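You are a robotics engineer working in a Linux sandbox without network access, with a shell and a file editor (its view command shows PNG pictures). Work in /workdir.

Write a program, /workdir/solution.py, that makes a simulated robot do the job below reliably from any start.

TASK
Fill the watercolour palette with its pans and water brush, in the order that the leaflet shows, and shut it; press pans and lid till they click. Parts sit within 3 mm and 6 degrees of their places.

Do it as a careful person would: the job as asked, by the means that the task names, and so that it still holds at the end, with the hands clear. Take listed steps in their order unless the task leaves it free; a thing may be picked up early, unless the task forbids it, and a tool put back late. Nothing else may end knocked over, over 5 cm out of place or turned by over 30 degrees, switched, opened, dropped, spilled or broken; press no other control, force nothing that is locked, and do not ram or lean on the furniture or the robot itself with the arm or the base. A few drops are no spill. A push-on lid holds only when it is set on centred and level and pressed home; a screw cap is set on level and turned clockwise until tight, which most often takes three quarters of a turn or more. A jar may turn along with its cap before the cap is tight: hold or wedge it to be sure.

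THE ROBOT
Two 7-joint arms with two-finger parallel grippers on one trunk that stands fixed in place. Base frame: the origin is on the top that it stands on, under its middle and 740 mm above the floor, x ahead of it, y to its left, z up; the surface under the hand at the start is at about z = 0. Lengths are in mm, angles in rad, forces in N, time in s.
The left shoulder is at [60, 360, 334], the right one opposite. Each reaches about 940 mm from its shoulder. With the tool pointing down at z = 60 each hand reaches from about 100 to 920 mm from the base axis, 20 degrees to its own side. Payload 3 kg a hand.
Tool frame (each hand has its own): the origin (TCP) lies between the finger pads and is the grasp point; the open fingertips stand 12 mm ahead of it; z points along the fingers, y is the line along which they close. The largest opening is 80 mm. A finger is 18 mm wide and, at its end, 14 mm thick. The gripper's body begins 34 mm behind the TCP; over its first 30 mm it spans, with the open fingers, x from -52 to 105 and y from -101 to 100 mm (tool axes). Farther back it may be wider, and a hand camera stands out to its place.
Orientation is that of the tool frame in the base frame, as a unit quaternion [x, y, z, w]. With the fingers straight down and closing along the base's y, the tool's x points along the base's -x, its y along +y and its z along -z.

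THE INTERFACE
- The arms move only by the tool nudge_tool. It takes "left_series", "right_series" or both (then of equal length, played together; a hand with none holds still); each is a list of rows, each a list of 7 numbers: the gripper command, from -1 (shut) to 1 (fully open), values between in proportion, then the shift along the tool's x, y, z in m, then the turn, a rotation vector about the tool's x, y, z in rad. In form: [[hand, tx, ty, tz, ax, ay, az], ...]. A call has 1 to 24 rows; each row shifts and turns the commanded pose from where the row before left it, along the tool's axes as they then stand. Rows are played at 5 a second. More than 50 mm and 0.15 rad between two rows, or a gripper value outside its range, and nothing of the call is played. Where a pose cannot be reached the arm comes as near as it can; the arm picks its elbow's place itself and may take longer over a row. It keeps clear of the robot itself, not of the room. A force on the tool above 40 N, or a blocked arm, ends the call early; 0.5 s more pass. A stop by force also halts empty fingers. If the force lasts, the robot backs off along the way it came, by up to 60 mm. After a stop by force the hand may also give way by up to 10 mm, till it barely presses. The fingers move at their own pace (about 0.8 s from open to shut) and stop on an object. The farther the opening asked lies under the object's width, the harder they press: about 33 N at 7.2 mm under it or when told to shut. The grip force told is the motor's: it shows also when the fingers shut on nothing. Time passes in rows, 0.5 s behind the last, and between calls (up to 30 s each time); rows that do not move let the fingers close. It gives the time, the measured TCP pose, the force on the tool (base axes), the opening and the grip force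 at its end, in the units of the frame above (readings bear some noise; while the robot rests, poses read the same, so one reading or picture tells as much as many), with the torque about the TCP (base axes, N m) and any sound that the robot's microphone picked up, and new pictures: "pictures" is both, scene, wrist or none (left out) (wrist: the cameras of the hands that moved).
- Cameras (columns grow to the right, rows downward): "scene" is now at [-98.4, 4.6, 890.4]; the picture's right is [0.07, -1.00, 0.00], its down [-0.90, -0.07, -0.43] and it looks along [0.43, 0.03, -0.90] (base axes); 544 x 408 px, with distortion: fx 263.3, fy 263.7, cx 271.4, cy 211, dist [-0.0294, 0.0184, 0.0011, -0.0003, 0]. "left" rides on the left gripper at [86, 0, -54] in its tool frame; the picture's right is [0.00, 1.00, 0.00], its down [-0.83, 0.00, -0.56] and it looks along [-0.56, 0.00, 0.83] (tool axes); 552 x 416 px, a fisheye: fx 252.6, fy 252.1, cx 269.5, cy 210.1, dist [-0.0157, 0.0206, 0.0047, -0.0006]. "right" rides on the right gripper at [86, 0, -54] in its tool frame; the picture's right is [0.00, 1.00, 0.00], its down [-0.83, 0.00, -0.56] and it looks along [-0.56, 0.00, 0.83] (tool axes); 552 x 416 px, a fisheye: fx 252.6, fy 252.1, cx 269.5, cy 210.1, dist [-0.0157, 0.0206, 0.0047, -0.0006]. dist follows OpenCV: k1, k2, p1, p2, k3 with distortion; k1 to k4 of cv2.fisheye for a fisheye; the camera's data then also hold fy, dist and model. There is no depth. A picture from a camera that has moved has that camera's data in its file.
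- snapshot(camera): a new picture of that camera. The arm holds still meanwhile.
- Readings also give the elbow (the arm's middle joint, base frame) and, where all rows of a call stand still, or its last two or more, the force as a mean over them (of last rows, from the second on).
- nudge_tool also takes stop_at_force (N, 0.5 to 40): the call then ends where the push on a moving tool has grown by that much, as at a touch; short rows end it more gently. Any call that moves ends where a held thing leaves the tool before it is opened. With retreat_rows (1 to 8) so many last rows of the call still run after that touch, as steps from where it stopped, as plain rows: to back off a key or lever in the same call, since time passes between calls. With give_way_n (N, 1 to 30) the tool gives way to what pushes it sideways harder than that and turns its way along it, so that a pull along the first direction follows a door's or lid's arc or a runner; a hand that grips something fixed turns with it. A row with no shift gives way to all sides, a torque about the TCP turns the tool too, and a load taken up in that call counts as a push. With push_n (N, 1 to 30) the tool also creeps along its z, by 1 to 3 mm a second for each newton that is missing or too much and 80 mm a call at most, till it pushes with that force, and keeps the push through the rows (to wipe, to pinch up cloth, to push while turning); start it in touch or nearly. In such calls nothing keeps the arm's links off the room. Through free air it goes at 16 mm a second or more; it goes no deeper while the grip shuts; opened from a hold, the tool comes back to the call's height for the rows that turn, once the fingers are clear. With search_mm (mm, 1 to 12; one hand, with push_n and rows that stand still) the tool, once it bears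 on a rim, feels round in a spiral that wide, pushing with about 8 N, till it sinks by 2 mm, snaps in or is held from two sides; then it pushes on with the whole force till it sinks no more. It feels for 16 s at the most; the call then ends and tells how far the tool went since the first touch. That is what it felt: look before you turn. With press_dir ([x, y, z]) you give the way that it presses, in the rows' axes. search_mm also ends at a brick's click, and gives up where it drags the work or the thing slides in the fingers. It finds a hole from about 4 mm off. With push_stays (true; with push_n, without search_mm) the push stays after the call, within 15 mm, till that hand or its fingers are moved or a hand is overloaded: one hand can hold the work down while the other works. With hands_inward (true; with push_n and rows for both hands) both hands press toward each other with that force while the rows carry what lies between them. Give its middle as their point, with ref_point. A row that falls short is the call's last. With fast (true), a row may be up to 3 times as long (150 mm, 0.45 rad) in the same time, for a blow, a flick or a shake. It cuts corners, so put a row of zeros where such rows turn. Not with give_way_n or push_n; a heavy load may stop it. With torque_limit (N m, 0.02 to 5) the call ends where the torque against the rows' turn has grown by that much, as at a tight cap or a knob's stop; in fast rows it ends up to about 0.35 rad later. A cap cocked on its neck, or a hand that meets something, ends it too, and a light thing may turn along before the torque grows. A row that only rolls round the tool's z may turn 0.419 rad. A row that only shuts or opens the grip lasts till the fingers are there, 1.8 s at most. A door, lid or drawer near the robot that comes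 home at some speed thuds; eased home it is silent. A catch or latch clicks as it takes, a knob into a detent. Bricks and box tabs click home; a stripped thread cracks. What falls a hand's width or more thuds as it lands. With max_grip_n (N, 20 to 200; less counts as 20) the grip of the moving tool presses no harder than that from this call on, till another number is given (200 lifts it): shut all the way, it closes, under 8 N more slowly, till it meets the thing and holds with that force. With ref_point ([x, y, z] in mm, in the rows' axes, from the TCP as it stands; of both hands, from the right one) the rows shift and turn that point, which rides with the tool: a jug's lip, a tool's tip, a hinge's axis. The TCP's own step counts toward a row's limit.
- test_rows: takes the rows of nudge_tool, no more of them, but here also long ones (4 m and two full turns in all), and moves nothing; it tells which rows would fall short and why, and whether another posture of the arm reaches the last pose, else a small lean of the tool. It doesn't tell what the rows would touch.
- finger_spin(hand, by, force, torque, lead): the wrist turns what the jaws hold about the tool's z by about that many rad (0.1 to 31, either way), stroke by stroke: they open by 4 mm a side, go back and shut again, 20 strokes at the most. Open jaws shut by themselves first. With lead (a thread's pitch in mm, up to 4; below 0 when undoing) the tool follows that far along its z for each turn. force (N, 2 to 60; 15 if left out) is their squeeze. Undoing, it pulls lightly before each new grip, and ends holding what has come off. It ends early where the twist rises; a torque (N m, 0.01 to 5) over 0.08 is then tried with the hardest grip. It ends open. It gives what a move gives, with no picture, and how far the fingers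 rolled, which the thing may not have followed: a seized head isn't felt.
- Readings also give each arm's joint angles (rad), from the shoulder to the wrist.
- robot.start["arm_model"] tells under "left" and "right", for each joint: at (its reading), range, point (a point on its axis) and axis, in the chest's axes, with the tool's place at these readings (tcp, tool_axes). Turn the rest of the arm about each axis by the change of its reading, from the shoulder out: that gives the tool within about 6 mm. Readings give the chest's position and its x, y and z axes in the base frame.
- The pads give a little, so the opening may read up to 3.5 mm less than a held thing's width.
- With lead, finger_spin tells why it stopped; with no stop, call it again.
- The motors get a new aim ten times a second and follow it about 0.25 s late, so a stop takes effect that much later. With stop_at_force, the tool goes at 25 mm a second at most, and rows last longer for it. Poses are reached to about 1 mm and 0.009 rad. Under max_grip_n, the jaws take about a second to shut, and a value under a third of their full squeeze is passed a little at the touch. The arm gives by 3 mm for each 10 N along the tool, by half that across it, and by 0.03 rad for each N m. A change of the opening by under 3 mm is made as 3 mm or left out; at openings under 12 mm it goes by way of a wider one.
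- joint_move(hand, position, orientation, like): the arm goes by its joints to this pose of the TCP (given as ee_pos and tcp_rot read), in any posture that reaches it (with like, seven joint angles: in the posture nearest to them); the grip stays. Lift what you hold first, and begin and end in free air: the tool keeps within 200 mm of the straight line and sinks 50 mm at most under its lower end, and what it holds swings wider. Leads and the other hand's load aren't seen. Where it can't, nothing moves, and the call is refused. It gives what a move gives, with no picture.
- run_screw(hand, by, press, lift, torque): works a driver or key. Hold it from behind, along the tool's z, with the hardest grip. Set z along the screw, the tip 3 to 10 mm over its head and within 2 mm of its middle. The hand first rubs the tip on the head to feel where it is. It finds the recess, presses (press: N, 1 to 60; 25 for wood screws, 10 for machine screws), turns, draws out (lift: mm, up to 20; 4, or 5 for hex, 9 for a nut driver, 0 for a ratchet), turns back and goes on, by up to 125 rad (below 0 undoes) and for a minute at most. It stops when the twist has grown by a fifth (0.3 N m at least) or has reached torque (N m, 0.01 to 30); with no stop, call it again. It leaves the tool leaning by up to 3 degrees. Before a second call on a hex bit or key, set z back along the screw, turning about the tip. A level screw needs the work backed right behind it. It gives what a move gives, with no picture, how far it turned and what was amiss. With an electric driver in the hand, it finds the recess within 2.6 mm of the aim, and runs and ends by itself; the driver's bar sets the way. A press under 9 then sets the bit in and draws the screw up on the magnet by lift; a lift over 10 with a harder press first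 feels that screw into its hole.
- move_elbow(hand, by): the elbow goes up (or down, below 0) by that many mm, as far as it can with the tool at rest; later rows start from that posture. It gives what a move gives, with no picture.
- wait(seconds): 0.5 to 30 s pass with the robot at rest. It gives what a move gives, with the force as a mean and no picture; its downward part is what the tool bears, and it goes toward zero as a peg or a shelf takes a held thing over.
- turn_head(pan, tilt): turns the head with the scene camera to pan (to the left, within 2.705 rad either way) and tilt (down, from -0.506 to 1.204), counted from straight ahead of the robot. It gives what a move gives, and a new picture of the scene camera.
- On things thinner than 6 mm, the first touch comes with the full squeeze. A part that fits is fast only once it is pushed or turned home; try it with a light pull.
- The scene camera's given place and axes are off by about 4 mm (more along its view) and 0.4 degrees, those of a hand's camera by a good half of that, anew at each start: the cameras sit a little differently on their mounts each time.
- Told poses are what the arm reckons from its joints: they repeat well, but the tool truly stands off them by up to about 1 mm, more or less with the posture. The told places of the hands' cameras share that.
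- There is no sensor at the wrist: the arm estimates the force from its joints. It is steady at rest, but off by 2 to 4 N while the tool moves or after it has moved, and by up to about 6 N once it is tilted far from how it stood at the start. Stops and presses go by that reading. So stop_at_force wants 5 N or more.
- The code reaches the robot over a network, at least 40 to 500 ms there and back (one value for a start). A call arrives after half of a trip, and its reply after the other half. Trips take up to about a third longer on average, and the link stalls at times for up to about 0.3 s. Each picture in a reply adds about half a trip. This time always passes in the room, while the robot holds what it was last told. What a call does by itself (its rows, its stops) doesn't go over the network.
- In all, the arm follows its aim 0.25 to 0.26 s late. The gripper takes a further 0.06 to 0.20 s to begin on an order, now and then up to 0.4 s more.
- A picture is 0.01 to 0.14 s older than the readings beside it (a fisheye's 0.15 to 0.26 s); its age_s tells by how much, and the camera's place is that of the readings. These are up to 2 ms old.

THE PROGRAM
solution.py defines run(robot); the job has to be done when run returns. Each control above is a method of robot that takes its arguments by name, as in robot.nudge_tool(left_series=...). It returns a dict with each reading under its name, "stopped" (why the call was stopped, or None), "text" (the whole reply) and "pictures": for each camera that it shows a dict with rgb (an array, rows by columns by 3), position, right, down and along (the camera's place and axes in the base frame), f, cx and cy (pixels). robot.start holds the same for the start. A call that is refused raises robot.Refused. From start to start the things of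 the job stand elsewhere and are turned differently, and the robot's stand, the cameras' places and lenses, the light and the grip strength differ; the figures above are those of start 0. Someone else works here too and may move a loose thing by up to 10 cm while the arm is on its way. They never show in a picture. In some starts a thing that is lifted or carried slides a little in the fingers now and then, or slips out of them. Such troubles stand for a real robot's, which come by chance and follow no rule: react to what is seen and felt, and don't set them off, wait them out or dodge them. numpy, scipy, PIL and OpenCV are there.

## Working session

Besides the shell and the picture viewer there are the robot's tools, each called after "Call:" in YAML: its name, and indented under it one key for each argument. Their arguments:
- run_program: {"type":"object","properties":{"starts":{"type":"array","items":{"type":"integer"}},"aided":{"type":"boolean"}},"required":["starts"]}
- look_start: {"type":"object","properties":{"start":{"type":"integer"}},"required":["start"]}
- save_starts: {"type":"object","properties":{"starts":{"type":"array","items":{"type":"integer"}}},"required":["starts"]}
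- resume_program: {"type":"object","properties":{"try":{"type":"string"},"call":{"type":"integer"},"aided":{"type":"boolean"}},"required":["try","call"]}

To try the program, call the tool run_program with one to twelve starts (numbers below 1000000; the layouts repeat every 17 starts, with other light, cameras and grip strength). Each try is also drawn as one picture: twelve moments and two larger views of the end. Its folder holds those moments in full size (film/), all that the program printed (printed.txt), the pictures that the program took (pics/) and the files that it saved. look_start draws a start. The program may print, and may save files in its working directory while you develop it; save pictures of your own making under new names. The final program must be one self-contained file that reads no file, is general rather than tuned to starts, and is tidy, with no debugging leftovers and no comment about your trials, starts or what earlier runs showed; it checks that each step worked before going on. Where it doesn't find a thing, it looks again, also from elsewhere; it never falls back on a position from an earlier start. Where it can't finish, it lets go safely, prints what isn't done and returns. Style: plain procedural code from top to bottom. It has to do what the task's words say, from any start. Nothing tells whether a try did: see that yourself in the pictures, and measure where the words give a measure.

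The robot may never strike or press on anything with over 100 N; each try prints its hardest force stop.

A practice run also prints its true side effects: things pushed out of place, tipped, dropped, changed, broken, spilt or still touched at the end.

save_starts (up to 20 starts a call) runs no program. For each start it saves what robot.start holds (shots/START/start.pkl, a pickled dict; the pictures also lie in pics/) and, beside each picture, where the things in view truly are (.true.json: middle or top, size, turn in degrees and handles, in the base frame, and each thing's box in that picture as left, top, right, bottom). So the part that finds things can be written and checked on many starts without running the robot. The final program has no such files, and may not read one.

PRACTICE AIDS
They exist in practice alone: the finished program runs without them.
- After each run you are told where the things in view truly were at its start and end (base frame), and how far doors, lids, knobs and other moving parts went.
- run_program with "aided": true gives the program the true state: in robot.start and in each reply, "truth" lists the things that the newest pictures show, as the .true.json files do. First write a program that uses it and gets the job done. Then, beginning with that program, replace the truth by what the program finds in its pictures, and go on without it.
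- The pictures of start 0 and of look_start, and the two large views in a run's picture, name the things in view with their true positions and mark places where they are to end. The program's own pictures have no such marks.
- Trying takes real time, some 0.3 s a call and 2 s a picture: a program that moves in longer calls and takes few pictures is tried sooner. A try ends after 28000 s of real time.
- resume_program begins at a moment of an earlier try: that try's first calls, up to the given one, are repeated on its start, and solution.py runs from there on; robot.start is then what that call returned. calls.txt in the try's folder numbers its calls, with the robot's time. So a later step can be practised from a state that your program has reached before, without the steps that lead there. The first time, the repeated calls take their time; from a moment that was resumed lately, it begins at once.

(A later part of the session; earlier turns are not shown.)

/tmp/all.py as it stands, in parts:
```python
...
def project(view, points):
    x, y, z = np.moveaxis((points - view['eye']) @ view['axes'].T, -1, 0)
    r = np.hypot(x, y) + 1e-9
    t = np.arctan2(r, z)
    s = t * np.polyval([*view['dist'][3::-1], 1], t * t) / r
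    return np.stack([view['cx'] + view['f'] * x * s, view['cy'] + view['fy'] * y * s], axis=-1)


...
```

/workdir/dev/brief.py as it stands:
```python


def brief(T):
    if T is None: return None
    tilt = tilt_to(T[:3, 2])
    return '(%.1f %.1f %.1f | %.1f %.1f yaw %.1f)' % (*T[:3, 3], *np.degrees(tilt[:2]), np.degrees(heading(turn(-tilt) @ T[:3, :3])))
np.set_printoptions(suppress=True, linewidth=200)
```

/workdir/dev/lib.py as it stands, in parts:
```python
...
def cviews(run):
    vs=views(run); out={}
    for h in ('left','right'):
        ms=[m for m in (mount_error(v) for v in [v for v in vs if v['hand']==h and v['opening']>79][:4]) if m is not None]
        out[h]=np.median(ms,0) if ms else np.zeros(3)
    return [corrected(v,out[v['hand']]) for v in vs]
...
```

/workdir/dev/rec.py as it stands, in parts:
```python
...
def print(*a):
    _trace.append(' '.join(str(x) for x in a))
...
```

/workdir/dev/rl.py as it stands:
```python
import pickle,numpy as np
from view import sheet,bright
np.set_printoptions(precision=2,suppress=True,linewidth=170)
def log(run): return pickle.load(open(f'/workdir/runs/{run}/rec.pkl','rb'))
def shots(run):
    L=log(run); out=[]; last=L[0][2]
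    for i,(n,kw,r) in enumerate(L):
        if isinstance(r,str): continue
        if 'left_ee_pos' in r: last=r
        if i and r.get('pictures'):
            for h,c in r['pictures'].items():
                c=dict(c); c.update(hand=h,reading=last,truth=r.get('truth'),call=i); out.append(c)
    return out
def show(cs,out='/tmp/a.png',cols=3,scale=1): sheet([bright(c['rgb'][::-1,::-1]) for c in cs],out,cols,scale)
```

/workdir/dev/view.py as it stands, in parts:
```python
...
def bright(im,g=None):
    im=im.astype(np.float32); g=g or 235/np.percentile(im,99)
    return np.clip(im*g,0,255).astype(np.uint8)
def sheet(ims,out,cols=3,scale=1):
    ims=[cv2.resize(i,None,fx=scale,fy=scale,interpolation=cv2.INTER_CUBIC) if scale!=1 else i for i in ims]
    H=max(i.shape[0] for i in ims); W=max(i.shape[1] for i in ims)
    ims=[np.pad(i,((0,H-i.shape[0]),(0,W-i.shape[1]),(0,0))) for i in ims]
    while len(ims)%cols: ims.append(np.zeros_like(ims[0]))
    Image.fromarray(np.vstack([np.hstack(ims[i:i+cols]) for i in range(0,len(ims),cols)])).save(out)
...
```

```bash
cd /workdir/runs; cut -c1-150 012_start0/trace.txt | sed 's/^ *//' | sed -n '1,130p'
```

```text
[pic 0 call 4]
mount right [ 0.37574092 -0.22605393 -2.97407762] 0 0
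[pic 1 call 7]    [pic 2 call 10]    [pic 3 call 13]    [pic 4 call 16]    [pic 5 call 19]
leaflet 5 (532.2 200.0 0.0 | -2.0 -70.0 yaw -1.7) [  50.   25.    1.  -27.  -92. -146.  117.] True
refit palette 0 True (259.1 139.2 10.9 | -0.1 0.2 yaw 0.2)
refit lid 0 True (359.5 139.6 14.8 | -0.1 -2.6 yaw 0.3)
refit brush 0 True (435.1 140.4 23.9 | 0.5 -0.0 yaw 0.4)
refit pan 1 0 True (233.5 -88.3 12.1 | 0.0 -0.0 yaw 66.4)
refit pan 2 0 True (226.1 307.6 12.2 | -0.0 -0.0 yaw -173.7)
refit pan 3 0 True (242.1 -34.2 12.1 | 0.0 0.0 yaw -68.5)
refit pan 4 0 True (393.8 329.2 12.2 | -0.0 0.0 yaw 134.8)
refit pan 5 0 True (354.1 -3.4 12.0 | -0.0 0.0 yaw 164.6)
refit pan 6 0 True (443.5 296.2 12.0 | -0.0 0.0 yaw 15.8)
refit pan 7 0 True (434.3 247.2 12.0 | 0.0 0.0 yaw -6.9)
plan pan 1 R 0.44 [233.48 -88.29  23.13   0.    -0.    -0.41] 39 [266.65 214.26  28.77  -0.     0.     1.58]    [pic 6 call 24] refit pan 1 1.0 False 
[pic 7 call 26] refit pan 1 1.0 False (233.9 -86.8 12.2 | 0.0 0.0 yaw 66.0)
held pan 1 29.1 (-0.3 0.0 10.0 | 0.0 -180.0 yaw 90.0)
[pic 8 call 30] grip pan 1 0.98 39 (0.0 -0.2 0.0 | -0.2 0.0 yaw 0.0)
[pic 9 call 33] grip pan 1 1.0 40 (0.0 -0.1 0.0 | -0.4 -0.0 yaw -0.0)
refit palette 0.81 False (260.4 139.2 11.2 | -0.1 -0.1 yaw 0.3)
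[pic 10 call 35] grip pan 1 0.98 39 (0.0 0.1 0.0 | -0.3 -0.0 yaw -0.0)
refit palette 0.78 False (260.3 139.7 10.8 | 0.0 -0.2 yaw 0.1)
sink (0, 0, 0) [ 0.185  0.239  1.755 -0.005  0.006 -0.002] [-0.4, 3.4, 2.0] press [268.4, 213.3, 29.4] [-0.9, 1.5, 6.9] False
press [268.6, 213.4, 29.3] [-1.6, -0.3, 11.5] False
press [268.3, 213.8, 28.3] [-4.7, -4.5, 18.6] True
[pic 11 call 46] refit palette 0.72 False (260.6 138.8 11.1 | -0.1 -0.1 yaw 0.2)
refit pan 1 0.6 False (268.1 213.9 18.6 | -0.0 0.0 yaw 179.7)
sits pan 1 (0.0 0.1 0.5 | 0.0 0.1 yaw 179.5)
DONE pan 1 52.8
plan pan 2 R 2.34 [226.14 307.57  21.56  -0.02   0.17   3.25] 34 None
[pic 12 call 50] refit pan 2 1.0 False (228.2 308.8 12.1 | 0.0 0.0 yaw -174.0)
[pic 13 call 52] refit pan 2 1.0 False (228.2 308.7 12.1 | 0.0 -0.0 yaw -173.6)
held pan 2 18.2 (1.5 0.0 9.0 | 1.6 -170.0 yaw 1.2)
down pan 2 -0.6 [263.05 299.51  22.14  -0.     0.17   3.14]    [pic 14 call 61] refit pan 2 1.0 False (263.0 299.1 12.2 | 0.0 -0.0 yaw -179.5)
plan pan 2 R 0.03 [262.96 299.09  23.15   0.    -0.     1.58] 45 [268.2  188.83  29.09  -0.    -0.     1.57]    [pic 15 call 66] refit pan 2 1.0 False
[pic 16 call 68] refit pan 2 0.98 False (262.1 297.5 12.2 | 0.0 0.0 yaw -179.6)
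held pan 2 29.1 (-0.2 0.0 10.3 | 0.0 -179.9 yaw 90.0)
[pic 17 call 72] grip pan 2 0.98 39 (0.0 -0.2 0.0 | -0.6 -0.0 yaw -0.0)
[pic 18 call 75] grip pan 2 1.0 40 (0.0 -0.0 0.0 | -0.3 -0.0 yaw -0.0)
refit palette 0.78 False (260.6 138.8 11.0 | -0.0 -0.1 yaw 0.2)
[pic 19 call 77] grip pan 2 1.0 40 (-0.0 0.6 -0.0 | 0.8 -0.0 yaw -0.0)
refit palette 0.79 False (260.5 139.1 10.9 | 0.1 -0.2 yaw 0.1)
sink (0, 0, 0) [-0.047  0.141  1.593 -0.     0.001 -0.004] [-1.0, -0.5, 3.9] press [268.5, 189.0, 30.0] [-2.1, -3.7, 11.0] False
press [268.6, 189.0, 29.9] [-2.3, -3.3, 14.2] False
press [268.9, 188.6, 28.9] [-0.7, -7.0, 19.9] True
[pic 20 call 88] refit palette 0.76 False (261.1 139.7 11.1 | -0.2 -0.1 yaw -0.0)
refit pan 2 1.0 False (268.9 189.6 18.5 | -0.0 0.0 yaw 179.9)
sits pan 2 (0.1 -0.1 0.5 | 0.1 0.1 yaw 179.9)
DONE pan 2 94.9
plan pan 3 R 0.03 [242.14 -34.16  23.13   0.     0.     3.52] 45 [268.86 164.79  29.04  -0.    -0.     1.57]    [pic 21 call 93] refit pan 3 1.0 False
[pic 22 call 95] refit pan 3 1.0 False (243.8 -32.4 12.3 | 0.0 -0.0 yaw -68.5)
held pan 3 29.1 (0.0 0.0 10.8 | 0.0 -179.8 yaw 90.0)
[pic 23 call 99] grip pan 3 0.9 36 (-0.0 -0.2 -0.0 | 0.1 0.0 yaw 0.0)
[pic 24 call 102] grip pan 3 0.98 39 (-0.0 0.2 -0.0 | 0.5 -0.0 yaw -0.0)
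refit palette 0.81 False (261.0 139.5 10.6 | -0.1 -0.1 yaw -0.0)
[pic 25 call 104] grip pan 3 0.95 38 (-0.0 0.1 -0.0 | 0.3 -0.0 yaw -0.0)
refit palette 0.78 False (260.9 139.7 10.8 | 0.0 -0.2 yaw -0.2)
sink (0, 0, 0) [ 0.338  0.423  1.623 -0.003  0.003 -0.   ] [-1.4, -0.1, 4.6] press [269.5, 164.5, 30.2] [-1.7, -1.4, 7.9] False
press [269.5, 164.7, 29.9] [-2.9, -4.8, 15.0] False
press [269.2, 164.5, 29.3] [-4.4, -7.2, 19.2] True
[pic 26 call 115] refit palette 0.77 False (261.2 139.7 11.1 | -0.2 -0.1 yaw -0.0)
refit pan 3 1.0 False (269.0 165.0 18.5 | -0.0 0.0 yaw -179.9)
sits pan 3 (0.0 0.3 0.5 | 0.2 0.1 yaw -179.9)
DONE pan 3 123.1
plan pan 4 R 0.05 [393.76 329.24  23.16  -0.     0.     0.78] 45 [268.96 139.77  29.11  -0.    -0.     1.57]    [pic 27 call 120] refit pan 4 1.0 Fals
[pic 28 call 122] refit pan 4 1.0 False (395.3 328.6 12.3 | -0.0 0.0 yaw 135.7)
held pan 4 29.1 (0.1 0.0 11.3 | 0.0 179.8 yaw 90.0)
[pic 29 call 126] grip pan 4 1.0 40 (0.0 -0.5 0.0 | 0.0 0.0 yaw 0.0)
[pic 30 call 129] grip pan 4 1.0 40 (-0.0 0.4 -0.0 | 0.7 -0.0 yaw -0.0)
refit palette 0.82 False (261.5 139.8 10.9 | -0.1 -0.0 yaw 0.5)
[pic 31 call 131] grip pan 4 1.0 40 (-0.0 0.1 -0.0 | 0.4 -0.0 yaw -0.0)
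refit palette 0.75 False (260.8 140.1 10.8 | 0.0 -0.2 yaw -0.0)
sink (0, 0, 0) [-0.187  0.205  1.601  0.002  0.    -0.002] [-0.2, 0.0, 4.2] press [268.8, 139.6, 30.7] [-0.4, -2.1, 9.3] False
press [268.8, 139.7, 30.6] [0.4, -4.1, 14.1] False
press [268.9, 139.5, 29.5] [-1.3, -7.2, 20.5] True
[pic 32 call 142] refit palette 0.77 False (261.1 140.2 11.1 | -0.1 -0.0 yaw -0.0)
refit pan 4 1.0 False (268.9 140.4 18.6 | -0.0 -0.0 yaw 179.9)
sits pan 4 (-0.0 0.2 0.5 | 0.1 0.0 yaw 179.9)
DONE pan 4 148.2
plan pan 5 R 0.03 [354.15  -3.35  22.96  -0.     0.     1.3 ] 45 [268.92 115.27  29.13  -0.    -0.     1.57]    [pic 33 call 147] refit pan 5 0.99 Fal
[pic 34 call 149] refit pan 5 0.98 False (354.3 -4.1 12.0 | -0.0 0.0 yaw 164.8)
held pan 5 29.1 (-1.2 0.0 11.1 | -0.0 179.9 yaw 90.0)
[pic 35 call 153] grip pan 5 1.0 40 (-0.0 0.2 -0.0 | 0.0 0.0 yaw 0.0)
[pic 36 call 156] grip pan 5 0.9 36 (-0.0 -0.1 -0.0 | 0.2 0.0 yaw 0.0)
refit palette 0.82 False (260.6 140.4 10.8 | -0.0 -0.1 yaw -0.0)
[pic 37 call 158] grip pan 5 0.95 38 (-0.0 0.0 -0.0 | 0.4 0.0 yaw 0.0)
refit palette 0.8 False (260.6 140.5 10.5 | 0.0 -0.2 yaw -0.0)
sink (0, 0, 0) [ 0.289  0.341  1.377  0.005 -0.003  0.001] [-0.9, 1.6, 1.3] press [269.1, 114.4, 30.0] [-1.3, 0.5, 5.8] False
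press [269.1, 114.5, 29.7] [-2.3, -0.3, 13.2] False
press [269.0, 114.2, 28.9] [-2.9, -4.4, 16.3] True
[pic 38 call 169] refit palette 0.76 False (261.1 139.8 11.7 | -0.1 -0.1 yaw 0.1)
refit pan 5 0.95 False (268.5 111.4 22.7 | -0.0 -0.0 yaw -177.1)
sits pan 5 (-0.3 -3.3 3.9 | 0.0 0.1 yaw -177.2)
plan pan 5 R 0.03 [268.54 111.46  33.72  -0.    -0.     1.62] 45 [268.88 114.78  29.76  -0.    -0.     1.57]    [pic 39 call 174] refit pan 5 0.94 Fal
[pic 40 call 176] refit pan 5 0.94 False (268.0 114.0 19.2 | -0.0 -0.0 yaw -179.3)
held pan 5 28.9 (-0.6 0.0 11.5 | -0.0 180.0 yaw 90.0)
[pic 41 call 180] grip pan 5 0.92 37 (-0.0 0.4 -0.0 | 0.2 0.0 yaw 0.0)
[pic 42 call 183] grip pan 5 0.88 35 (-0.0 -0.1 -0.0 | 0.4 0.0 yaw 0.0)
refit palette 0.81 False (260.0 139.3 10.8 | -0.1 -0.1 yaw -0.1)
[pic 43 call 185] grip pan 5 0.85 34 (-0.0 0.3 -0.0 | 0.1 0.0 yaw 0.0)
refit palette 0.71 False (260.0 139.4 10.8 | -0.0 -0.2 yaw -0.1)
sink (0, 0, 0) [ 0.005 -1.23   1.407 -0.     0.003  0.005] [-1.1, -3.2, 5.0]    [pic 44 call 193] refit palette 0.75 False (260.1 139.6 10.9 | -0.1
refit pan 5 0.88 False (267.8 111.8 21.9 | -0.0 -0.0 yaw 179.5)
sits pan 5 (0.0 -2.8 3.9 | 0.1 0.1 yaw 179.6)
[pic 45 call 197]
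mount left [-0.90254765  3.72709848  2.33151617] 0 0
plan pan 5 N 1.02 [267.84 111.83  32.87  -0.    -0.    -1.58] 45 [267.8  114.6   28.92  -0.    -0.     1.57]    [pic 46 call 206] refit pan 5 0.22 Tru
[pic 47 call 208] refit pan 5 0.95 False (267.7 117.8 21.8 | 0.1 -0.0 yaw 178.7)
held pan 5 29.1 (0.0 0.0 10.5 | 0.0 179.7 yaw -90.0)
[pic 48 call 212] grip pan 5 0.9 36 (-0.0 -1.4 -0.0 | -0.5 -0.0 yaw 0.0)
[pic 49 call 216] grip pan 5 0.85 34 (-0.0 -0.1 -0.0 | -0.6 -0.0 yaw 0.0)
refit palette 0.81 False (259.4 139.6 13.0 | 0.1 -0.0 yaw 0.3)
[pic 50 call 218] grip pan 5 0.78 31 (-0.0 -0.3 -0.0 | -0.4 -0.0 yaw 0.0)
refit palette 0.76 False (259.8 140.4 11.9 | 0.2 -0.1 yaw -0.4)
sink (0, 0, 0) [-0.122 -0.956  6.069  0.003 -0.     0.003] [-2.5, -0.4, 21.0]    [pic 51 call 223] refit palette 0.72 False (259.5 140.1 11.4 | 0.1
grip pan 5 0.88 35 (0.1 4.3 -2.1 | 0.8 0.0 yaw -0.0)
sink (0, 0, 0) [ 0.553  0.026  2.225  0.001 -0.003  0.001] [0.4, -1.6, 4.3] press [268.3, 112.1, 32.1] [2.1, 1.5, 9.3] False
press [268.2, 111.6, 31.1] [-3.0, -1.2, 15.8] True
[pic 52 call 233] refit palette 0.75 False (259.4 140.5 11.8 | 0.0 0.1 yaw -0.4)
refit pan 5 0.94 False (266.4 112.4 22.8 | -0.0 -0.0 yaw 2.3)
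sits pan 5 (-0.7 -3.1 4.0 | -0.1 -0.1 yaw 2.7)
plan pan 5 R 1.43 [266.39 112.39  33.77  -0.    -0.     1.61] 45 [267.08 115.47  29.76   0.     0.     1.56]    [pic 53 call 243] refit pan 5 0.94 Fal
[pic 54 call 245] refit pan 5 0.94 False (268.4 112.5 22.8 | -0.1 -0.0 yaw -0.3)
held pan 5 28.9 (0.7 0.0 11.4 | -0.0 -179.8 yaw -90.0)
[pic 55 call 249] grip pan 5 0.95 38 (-0.0 -1.7 -0.0 | -0.7 0.0 yaw -0.0)
[pic 56 call 252] grip pan 5 1.0 40 (-0.0 -0.0 -0.0 | -0.6 -0.0 yaw 0.0)
refit palette 0.82 False (261.0 140.7 10.8 | -0.0 -0.0 yaw -0.0)
[pic 57 call 254] grip pan 5 0.9 36 (-0.0 -0.3 -0.0 | -0.8 0.0 yaw -0.0)
refit palette 0.73 False (260.7 141.4 10.8 | 0.1 -0.1 yaw 0.0)
sink (0, 0, 0) [0.151 0.75  5.177 0.001 0.004 0.005] [-1.6, -11.4, 26.5]    [pic 58 call 262] refit palette 0.74 False (260.9 141.3 11.0 | -0.1 -0.
```

```bash
cd /workdir/dev; cat > tr.sh <<'E'
#!/bin/bash
# usage: tr.sh run from-pattern count
sed 's/^ *//; s/\]    \[/] [/g; s/    \[/\n[/g; s/ False (/ (/; s/ -0\.0\([ )]\)/ 0\1/g; s/ 0\.0\([ )]\)/ 0\1/g; s/  */ /g' /workdir/runs/$1/trace.txt | awk -v p="$2" -v n="$3" '$0~p&&!s{s=1} s&&n-->0' | cut -c1-170
E
chmod +x tr.sh; ./tr.sh 012_start3 'DONE pan 1' 150 | grep -v '^press'
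```

```text
DONE pan 1 66.8
plan pan 2 R 0.03 [317.38 49.29 23.09 0. 0. 1.85] 45 [267.84 240.57 29.53 0. -0. 1.57] [pic 16 call 71] refit pan 2 1.0 (318.2 49.5 12.3 | 0 0.0 yaw 16.3)
[pic 17 call 73] refit pan 2 0.97 (317.6 49.6 12.3 | 0 0.0 yaw 17.1)
held pan 2 29.2 (0.2 0 11.3 | 0 -179.8 yaw -90.0)
[pic 18 call 77] grip pan 2 1.0 40 (0.0 -0.1 0 | 0.2 0 yaw 0)
[pic 19 call 80] grip pan 2 1.0 40 (0.0 -2.8 0 | 0.2 0 yaw 0)
refit palette 0.81 (260.5 190.7 10.5 | 0.1 -0.1 yaw 0)
[pic 20 call 82] grip pan 2 1.0 40 (-0.0 -0.5 0 | -0.9 0 yaw 0)
refit palette 0.76 (260.3 190.4 10.5 | 0.2 -0.3 yaw -0.2)
sink (0, 0, 0) [ 0.267 0.528 6.106 0.005 0.002 -0. ] [-0.1, -0.8, 13.2] [pic 21 call 87] refit palette 0.75 (260.2 190.3 10.2 | 0.2 -0.3 yaw -0.2)
grip pan 2 1.0 40 (0.1 3.8 -2.7 | -0.1 0 yaw 0)
pan 2: pan 2 did not sink into its place; looking again
down pan 2 -0.46 [304.31 350.04 27.18 0. -0. 1.57] [pic 22 call 95] refit pan 2 1.0 (303.7 350.4 12.3 | 0 0.0 yaw -0.6)
[pic 23 call 98] [pic 24 call 101] [pic 25 call 104] refit palette 0.68 (259.9 190.7 11.2 | 0.1 0.1 yaw 0)
refit lid 0.83 (360.1 190.4 15.5 | 0 -2.7 yaw 0)
refit brush 0.8 (435.6 190.6 25.3 | 0.9 0 yaw 0.4)
refit pan 2 0 True (303.3 349.9 12.3 | 0 0 yaw -0.4)
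refit pan 3 0.77 (322.6 -52.8 6.0 | 0 0.0 yaw -101.0)
refit pan 4 0.73 (252.6 429.6 11.0 | -30.1 -8.6 yaw -163.9)
refit pan 5 0.94 (263.4 0.1 12.1 | 0 0 yaw -31.7)
refit pan 6 0.97 (237.0 349.6 12.1 | 0 0.0 yaw 112.9)
refit pan 7 0.92 (369.0 379.9 12.2 | 0 0 yaw -48.9)
plan pan 2 R 0.03 [303.33 349.94 23.29 -0. 0. 1.56] 45 [267.73 240.65 29.25 0. 0. 1.57] [pic 26 call 109] refit pan 2 1.0 (303.5 349.8 12.2 | 0 0 yaw 0.1)
[pic 27 call 111] refit pan 2 1.0 (303.4 349.5 12.1 | 0 0 yaw -0.6)
held pan 2 29.2 (0.1 0 10.5 | 0 179.8 yaw -90.0)
[pic 28 call 115] grip pan 2 1.0 40 (0.0 0.4 0 | 0.4 0 yaw 0)
[pic 29 call 118] grip pan 2 1.0 40 (0.0 0.1 0 | 0.5 0 yaw 0)
refit palette 0.8 (259.9 190.2 10.5 | 0.2 -0.1 yaw 0)
[pic 30 call 120] grip pan 2 1.0 40 (-0.0 -0.6 0 | -0.9 0 yaw 0)
refit palette 0.79 (260.1 190.6 10.4 | 0.3 -0.3 yaw -0.1)
sink (0, 0, 0) [-0.523 0.256 1.615 0.007 -0.002 -0.001] [0.4, -0.4, 2.1] press [267.8, 239.9, 29.8] [-0.5, -2.7, 7.5] False
[pic 31 call 131] refit palette 0.79 (260.3 190.5 10.8 | 0.2 0 yaw 0.1)
refit pan 2 1.0 (268.1 240.7 18.3 | 0 0.0 yaw 0)
sits pan 2 (-0.0 0.2 0.3 | -0.2 0 yaw 0)
DONE pan 2 123.0
plan pan 3 R 2.49 [322.63 -52.8 18.36 0.17 -0.03 1.38] 34 None
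[pic 32 call 135] refit pan 3 0.75 (322.4 -46.3 6.1 | 0 0 yaw -96.9)
[pic 33 call 137] refit pan 3 0.61 True (320.8 -49.1 15.0 | 90.0 3.6 yaw -87.7)
plan pan 3 R 3.63 [320.85 -49.14 22.95 0. -0. 1.61] 34 None
[pic 34 call 141] refit pan 3 0.49 True (321.8 -48.5 6.0 | 0 0.0 yaw -95.6)
[pic 35 call 145]
mount left [ 1.37172287 0.90886404 -0.44164876] 0 0
plan pan 3 F 3.29 [321.78 -48.53 18.42 0.17 -0.02 -1.67] 34 None
[pic 36 call 152] refit pan 3 0.77 (320.5 -52.3 6.0 | 0 0.0 yaw -95.8)
[pic 37 call 154] refit pan 3 0.9 (320.7 -51.4 9.2 | 13.8 -0.8 yaw -95.7)
held pan 3 18.1 (-2.4 0 9.0 | 0.7 170.3 yaw -0.5)
down pan 3 -0.38 [345.16 30.23 22.35 0. -0.17 -3.14] [pic 38 call 163] refit pan 3 1.0 (345.4 29.5 12.2 | 0 0.0 yaw 179.6)
plan pan 3 R 0.43 [345.41 29.48 23.22 0. 0. 1.56] 45 [268.1 215.5 28.9 0. -0. 1.57] [pic 39 call 172] refit pan 3 1.0 (346.0 29.8 12.2 | 0 0 yaw -180.0)
[pic 40 call 174] refit pan 3 0.94 (345.7 28.8 12.1 | 0 0 yaw 179.6)
held pan 3 29.2 (-0.1 0 11.1 | 0 179.8 yaw 90.0)
[pic 41 call 178] grip pan 3 1.0 40 (0.0 0.4 0 | -0.2 0 yaw 0)
[pic 42 call 181] grip pan 3 1.0 40 (-0.0 0.5 0 | 0.7 0 yaw 0)
refit palette 0.82 (260.0 190.3 10.9 | 0.2 -0.1 yaw 0)
[pic 43 call 183] grip pan 3 1.0 40 (-0.0 0.1 0 | 0.6 0 yaw 0)
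refit palette 0.79 (260.0 190.6 10.7 | 0.3 -0.3 yaw -0.1)
sink (0, 0, 0) [ 0.108 0.194 1.705 0.001 -0.003 -0.002] [1.2, -1.4, 5.7] press [268.1, 215.6, 30.5] [-0.7, -4.0, 11.9] False
[pic 44 call 194] refit palette 0.78 (260.4 190.9 11.1 | 0.1 0 yaw 0)
refit pan 3 1.0 (268.2 216.1 18.6 | 0 0.0 yaw 179.4)
sits pan 3 (0.0 0.2 0.4 | -0.1 0 yaw 179.4)
DONE pan 3 190.0
plan pan 4 N 1.48 [251.05 435.1 20.44 -0.52 -0.15 1.85] 45 [268.21 190.89 29.08 0. -0. 1.57] [pic 45 call 204] refit pan 4 0.9 (252.7 429.8 10.4 | -30.5 -8.8 yaw -164.5)
[pic 46 call 206] refit pan 4 0.69 (252.1 431.7 6.1 | 0 0.0 yaw -163.5)
plan pan 4 N 3.41 [252.06 431.65 18.47 -0.17 -0.05 5. ] 45 None
[pic 47 call 211] refit pan 4 0.9 (252.0 430.3 10.6 | -31.2 -9.8 yaw -164.2)
plan pan 4 N 2.1 [250.27 435.98 19.81 -0.54 -0.17 1.85] 45 [268.21 190.89 29.08 0. -0. 1.57] [pic 48 call 217] refit pan 4 0.9 (252.1 430.3 10.4 | -30.0 -7.7 yaw -164.4)
[pic 49 call 219] refit pan 4 0.74 (251.6 432.1 6.1 | 0 0 yaw -164.8)
plan pan 4 N 3.65 [251.6 432.12 18.46 -0.17 0.01 1.49] 50 None
[pic 50 call 223] refit pan 4 0.6 True (252.6 429.5 10.7 | -30.8 -9.2 yaw 14.8)
plan pan 4 N 3.09 [250.95 435.12 20.05 -0.54 -0.16 1.83] 45 [268.21 190.89 29.08 0. -0. 1.57] [pic 51 call 228] refit pan 4 0.9 (252.4 430.1 10.5 | -30.3 -8.6 yaw 15.1)
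[pic 52 call 230] refit pan 4 0.71 (252.1 431.9 6.1 | 0 0 yaw 15.4)
plan pan 4 N 3.75 [252.08 431.89 18.44 -0.17 0.01 4.63] 50 None
[pic 53 call 235] refit pan 4 0.64 (252.1 426.4 6.0 | 0 0 yaw 15.3)
[pic 54 call 237] refit pan 4 0.44 True (252.5 428.9 11.9 | -58.6 -14.9 yaw -164.8)
plan pan 4 N 5.45 [253.96 423.91 21.11 -0.35 -0.08 4.97] 45 None
[pic 55 call 241] refit pan 4 0.82 (252.4 428.7 11.1 | -56.8 -14.6 yaw -165.0)
[pic 56 call 243] refit pan 4 0.72 (254.1 424.6 9.5 | -86.7 -24.1 yaw -164.4)
plan pan 4 N 6.22 [254.14 424.62 18.91 -0.17 0.01 4.63] 47 None
[pic 57 call 247] refit pan 4 0.56 (251.3 431.1 13.0 | -103.8 -12.7 yaw -158.4)
plan pan 4 N 8.08 [254.03 434.44 24.59 -0.1 0.24 1.64] 45 None
[pic 58 call 272] refit pan 4 0.19 True (252.8 429.7 10.6 | -31.0 -8.9 yaw 15.1)
plan pan 4 N 4.09 [251.19 435.34 19.87 -0.54 -0.16 1.83] 45 [268.21 190.89 29.08 0. -0. 1.57] [pic 59 call 277] refit pan 4 0.9 (252.6 430.1 10.5 | -30.3 -9.1 yaw 15.3)
[pic 60 call 279] refit pan 4 0.73 (251.6 432.1 6.1 | 0 0.0 yaw 16.0)
plan pan 4 N 4.65 [251.62 432.08 18.46 -0.17 0.01 1.5 ] 50 None
[pic 61 call 283] refit pan 4 0.6 True (252.5 429.5 10.6 | -30.7 -9.3 yaw 15.2)
plan pan 4 N 4.13 [250.47 436.27 21.94 -0.25 0.04 2.16] 50 None
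[pic 62 call 287] refit pan 4 0.9 (252.4 430.2 10.3 | -30.8 -7.8 yaw 15.9)
[pic 63 call 289] refit pan 4 0.9 (252.2 430.3 9.7 | -30.7 -8.0 yaw 16.0)
held pan 4 33.7 (4.5 0 9.0 | -0.7 -160.0 yaw -110.7)
pan 4: stopped in row 2 (left hand): the held thing left the tool; the commanded pose is now the measured one; looking again
[pic 64 call 301] [pic 65 call 304] [pic 66 call 307] refit palette 0.7 (259.2 191.4 11.8 | 0.2 0.3 yaw 0.1)
refit lid 0.88 (359.5 190.6 15.7 | 0.2 -2.7 yaw 0)
refit brush 0.89 (435.1 190.8 25.2 | 0.7 0 yaw 0.4)
refit pan 4 0 False None
refit pan 5 0.97 (263.3 1.1 12.1 | 0 0.0 yaw -31.8)
refit pan 6 0.98 (236.7 349.6 12.3 | 0 0 yaw 113.5)
refit pan 7 0.9 (368.5 379.6 12.4 | 0 0 yaw -48.9)
lookout right [439.2 190.1 128.3 0. -0. 3.1] 33.7 True
[pic 67 call 311] refit pan 4 0 False None
lookout right [199.2 190.1 128. 0. -0. 0. ] 24.1 False
lookout right [139.2 115.1 127.9 0. -0. 0. ] 23.4 True
[pic 68 call 317] refit pan 4 0 False None
lookout right [ 319.2 -109.9 127.8 0. -0. 2.4] 21.2 True
[pic 69 call 320] refit pan 4 0 False None
lookout left [379.2 415.1 128.5 0. -0. -1.6] 13.5 True
[pic 70 call 325] refit pan 4 0 False None
lookout left [439.2 40.1 128.1 0. -0. -3.1] 12.6 True
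[pic 71 call 328] refit pan 4 0 False None
lookout left [439.2 340.1 128.5 0. -0. -3.1] 11.1 True
[pic 72 call 331] refit pan 4 0 False None
lookout left [379.2 490.1 128.6 0. -0. -0.8] 5.5 True
[pic 73 call 334] refit pan 4 0 False None
lookout left [259.2 115.1 128. 0. -0. 0. ] 4.7 True
[pic 74 call 337] refit pan 4 0 False None
lookout left [ 379.2 -109.9 127.9 0. -0. 0.8] 3.6 False
lookout left [ 439.2 -109.9 128. 0. -0. 0.8] 3.4 True
[pic 75 call 342] refit pan 4 0 False None
lookout left [139.2 40.1 127.8 0. -0. -0.8] 2.7 True
[pic 76 call 345] refit pan 4 0 False None
lookout left [439.2 265.1 128.4 0. -0. -3.1] 1.9 True
[pic 77 call 348] refit pan 4 0 False None
lookout left [379.2 340.1 128.4 0. -0. -0.8] 1.5 True
[pic 78 call 351] refit pan 4 0 False None
lookout left [439.2 115.1 128.2 0. -0. -3.1] 1.3 True
[pic 79 call 354] refit pan 4 0 False None
lookout right [259.2 265.1 128.2 0. -0. 0. ] 0.9 True
[pic 80 call 360] refit pan 4 0 False None
lookout right [259.2 -34.9 127.9 0. -0. 1.6] 0.9 True
[pic 81 call 363] refit pan 4 0 False None
lookout right [439.2 40.1 128.1 0. -0. 3.1] 0.8 True
[pic 82 call 366] refit pan 4 0 False None
lookout right [199.2 115.1 128. 0. -0. 0. ] 0.8 True
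[pic 83 call 370] refit pan 4 0 False None
lookout left [439.2 415.1 128.6 0. -0. -3.1] 0.4 True
[pic 84 call 376] refit pan 4 0 False None
lookout left [379.2 490.1 128.6 0. -0. -1.6] 0.7 True
[pic 85 call 379] refit pan 4 0 False None
lookout left [ 319.2 -109.9 127.8 0. -0. -3.9] 0.2 True
[pic 86 call 382] refit pan 4 0 False None
lookout left [439.2 -34.9 128. 0. -0. -3.1] 0.1 True
[pic 87 call 385] refit pan 4 0 False None
lookout left [439.2 190.1 128.3 0. -0. -3.1] 0.1 True
[pic 88 call 388] refit pan 4 0 False None
lookout left [199.2 40.1 127.9 0. -0. -0. ] 0.1 True
[pic 89 call 392] refit pan 4 0 False None
lookout right [319.2 340.1 128.3 0. -0. 0. ] 0.1 True
[pic 90 call 398] refit pan 4 0 False None
```

View /workdir/runs/012_start3/film.png

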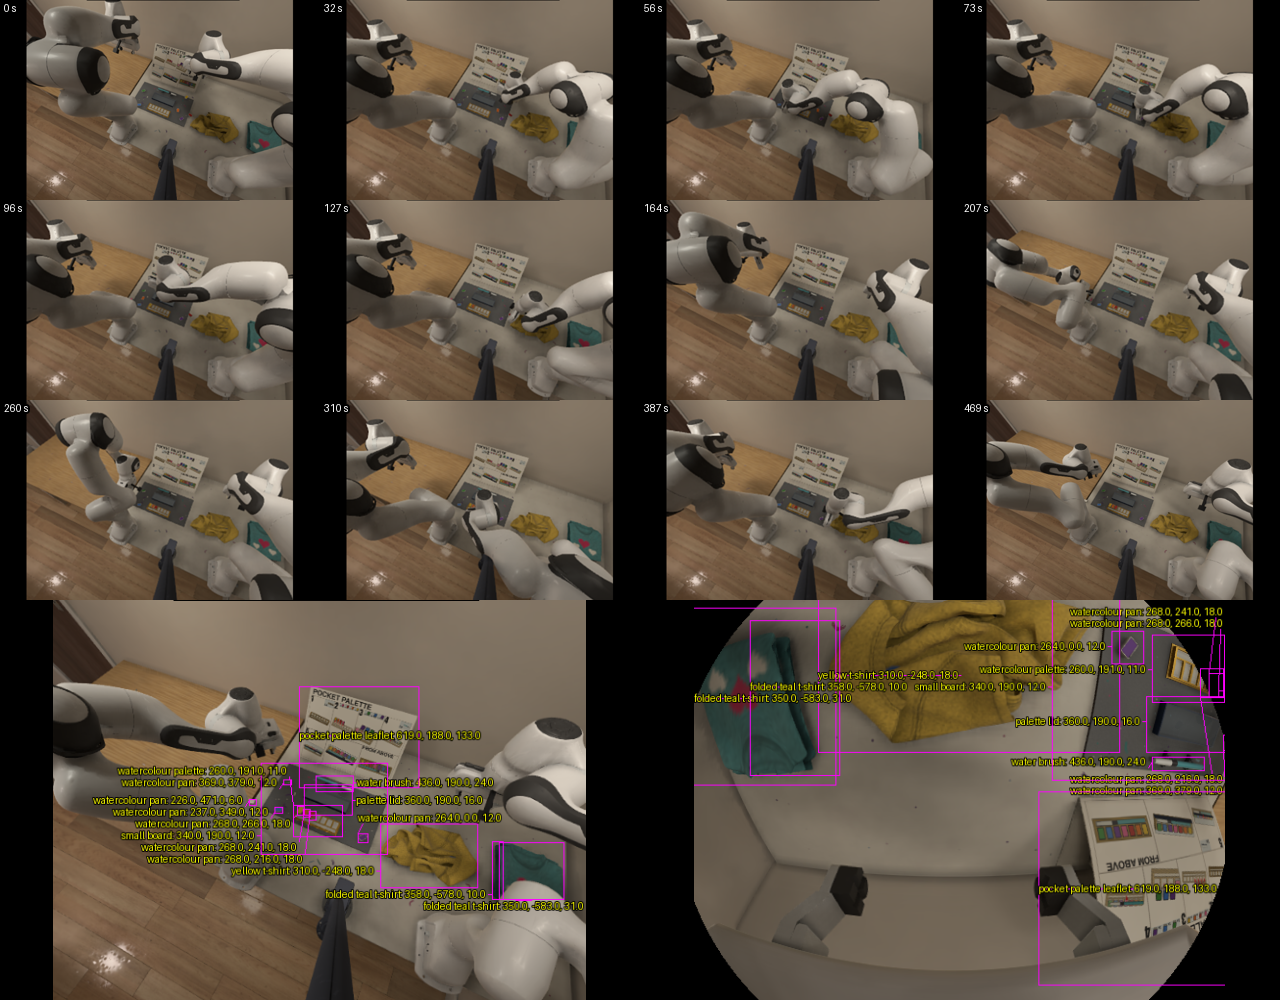

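```bash
cd /workdir/dev; cat > t7.py <<'E'
from lib import *
vs=cviews('012_start3')
ims=[]
for i,v in enumerate(vs[63:],63):
    for t in v['truth']:
        if t['name'].endswith(' pan') and t['centre'][1]>440:
            p=project(v,np.array([t['centre']]))[0].astype(int)
            print(i,t['centre'],t['tilt'],p,np.linalg.norm(v['eye']-t['centre']).round())
            if 40<p[0]<510 and 40<p[1]<376: ims.append(bright(v['rgb'])[p[1]-40:p[1]+40,p[0]-40:p[0]+40][::-1,::-1])
sheet(ims[:8],'/tmp/a.png',4,3)
E
python t7.py
```

```text
64 [226.0, 471.0, 6.0] 180 [550 127] 541.0
65 [226.0, 471.0, 6.0] 180 [492 107] 404.0
66 [226.0, 471.0, 6.0] 180 [387  82] 299.0
67 [226.0, 471.0, 6.0] 180 [ 93 302] 450.0
68 [226.0, 471.0, 6.0] 180 [514 239] 434.0
69 [226.0, 471.0, 6.0] 180 [125 360] 686.0
70 [226.0, 471.0, 6.0] 180 [ 86 121] 237.0
71 [226.0, 471.0, 6.0] 180 [ 37 288] 556.0
72 [226.0, 471.0, 6.0] 180 [175 315] 373.0
73 [226.0, 471.0, 6.0] 180 [107  69] 216.0
74 [226.0, 471.0, 6.0] 180 [551 164] 400.0
75 [226.0, 471.0, 6.0] 180 [523 294] 682.0
77 [226.0, 471.0, 6.0] 180 [130 309] 406.0
78 [226.0, 471.0, 6.0] 180 [243 -92] 212.0
79 [226.0, 471.0, 6.0] 180 [ 62 295] 499.0
80 [226.0, 471.0, 6.0] 180 [485 149] 274.0
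81 [226.0, 471.0, 6.0] 180 [285 381] 619.0
82 [226.0, 471.0, 6.0] 180 [ 37 291] 557.0
83 [226.0, 471.0, 6.0] 180 [536 204] 409.0
84 [226.0, 471.0, 6.0] 180 [229 321] 354.0
85 [226.0, 471.0, 6.0] 180 [106 200] 258.0
86 [226.0, 471.0, 6.0] 180 [125 362] 683.0
87 [226.0, 471.0, 6.0] 180 [ 15 284] 614.0
88 [226.0, 471.0, 6.0] 180 [ 92 303] 447.0
89 [226.0, 471.0, 6.0] 180 [557 207] 478.0
90 [226.0, 471.0, 6.0] 180 [439  71] 219.0
91 [226.0, 471.0, 6.0] 180 [130 310] 407.0
92 [226.0, 471.0, 6.0] 180 [523 158] 336.0
93 [226.0, 471.0, 6.0] 180 [502 309] 672.0
94 [226.0, 471.0, 6.0] 180 [184 276] 290.0
```

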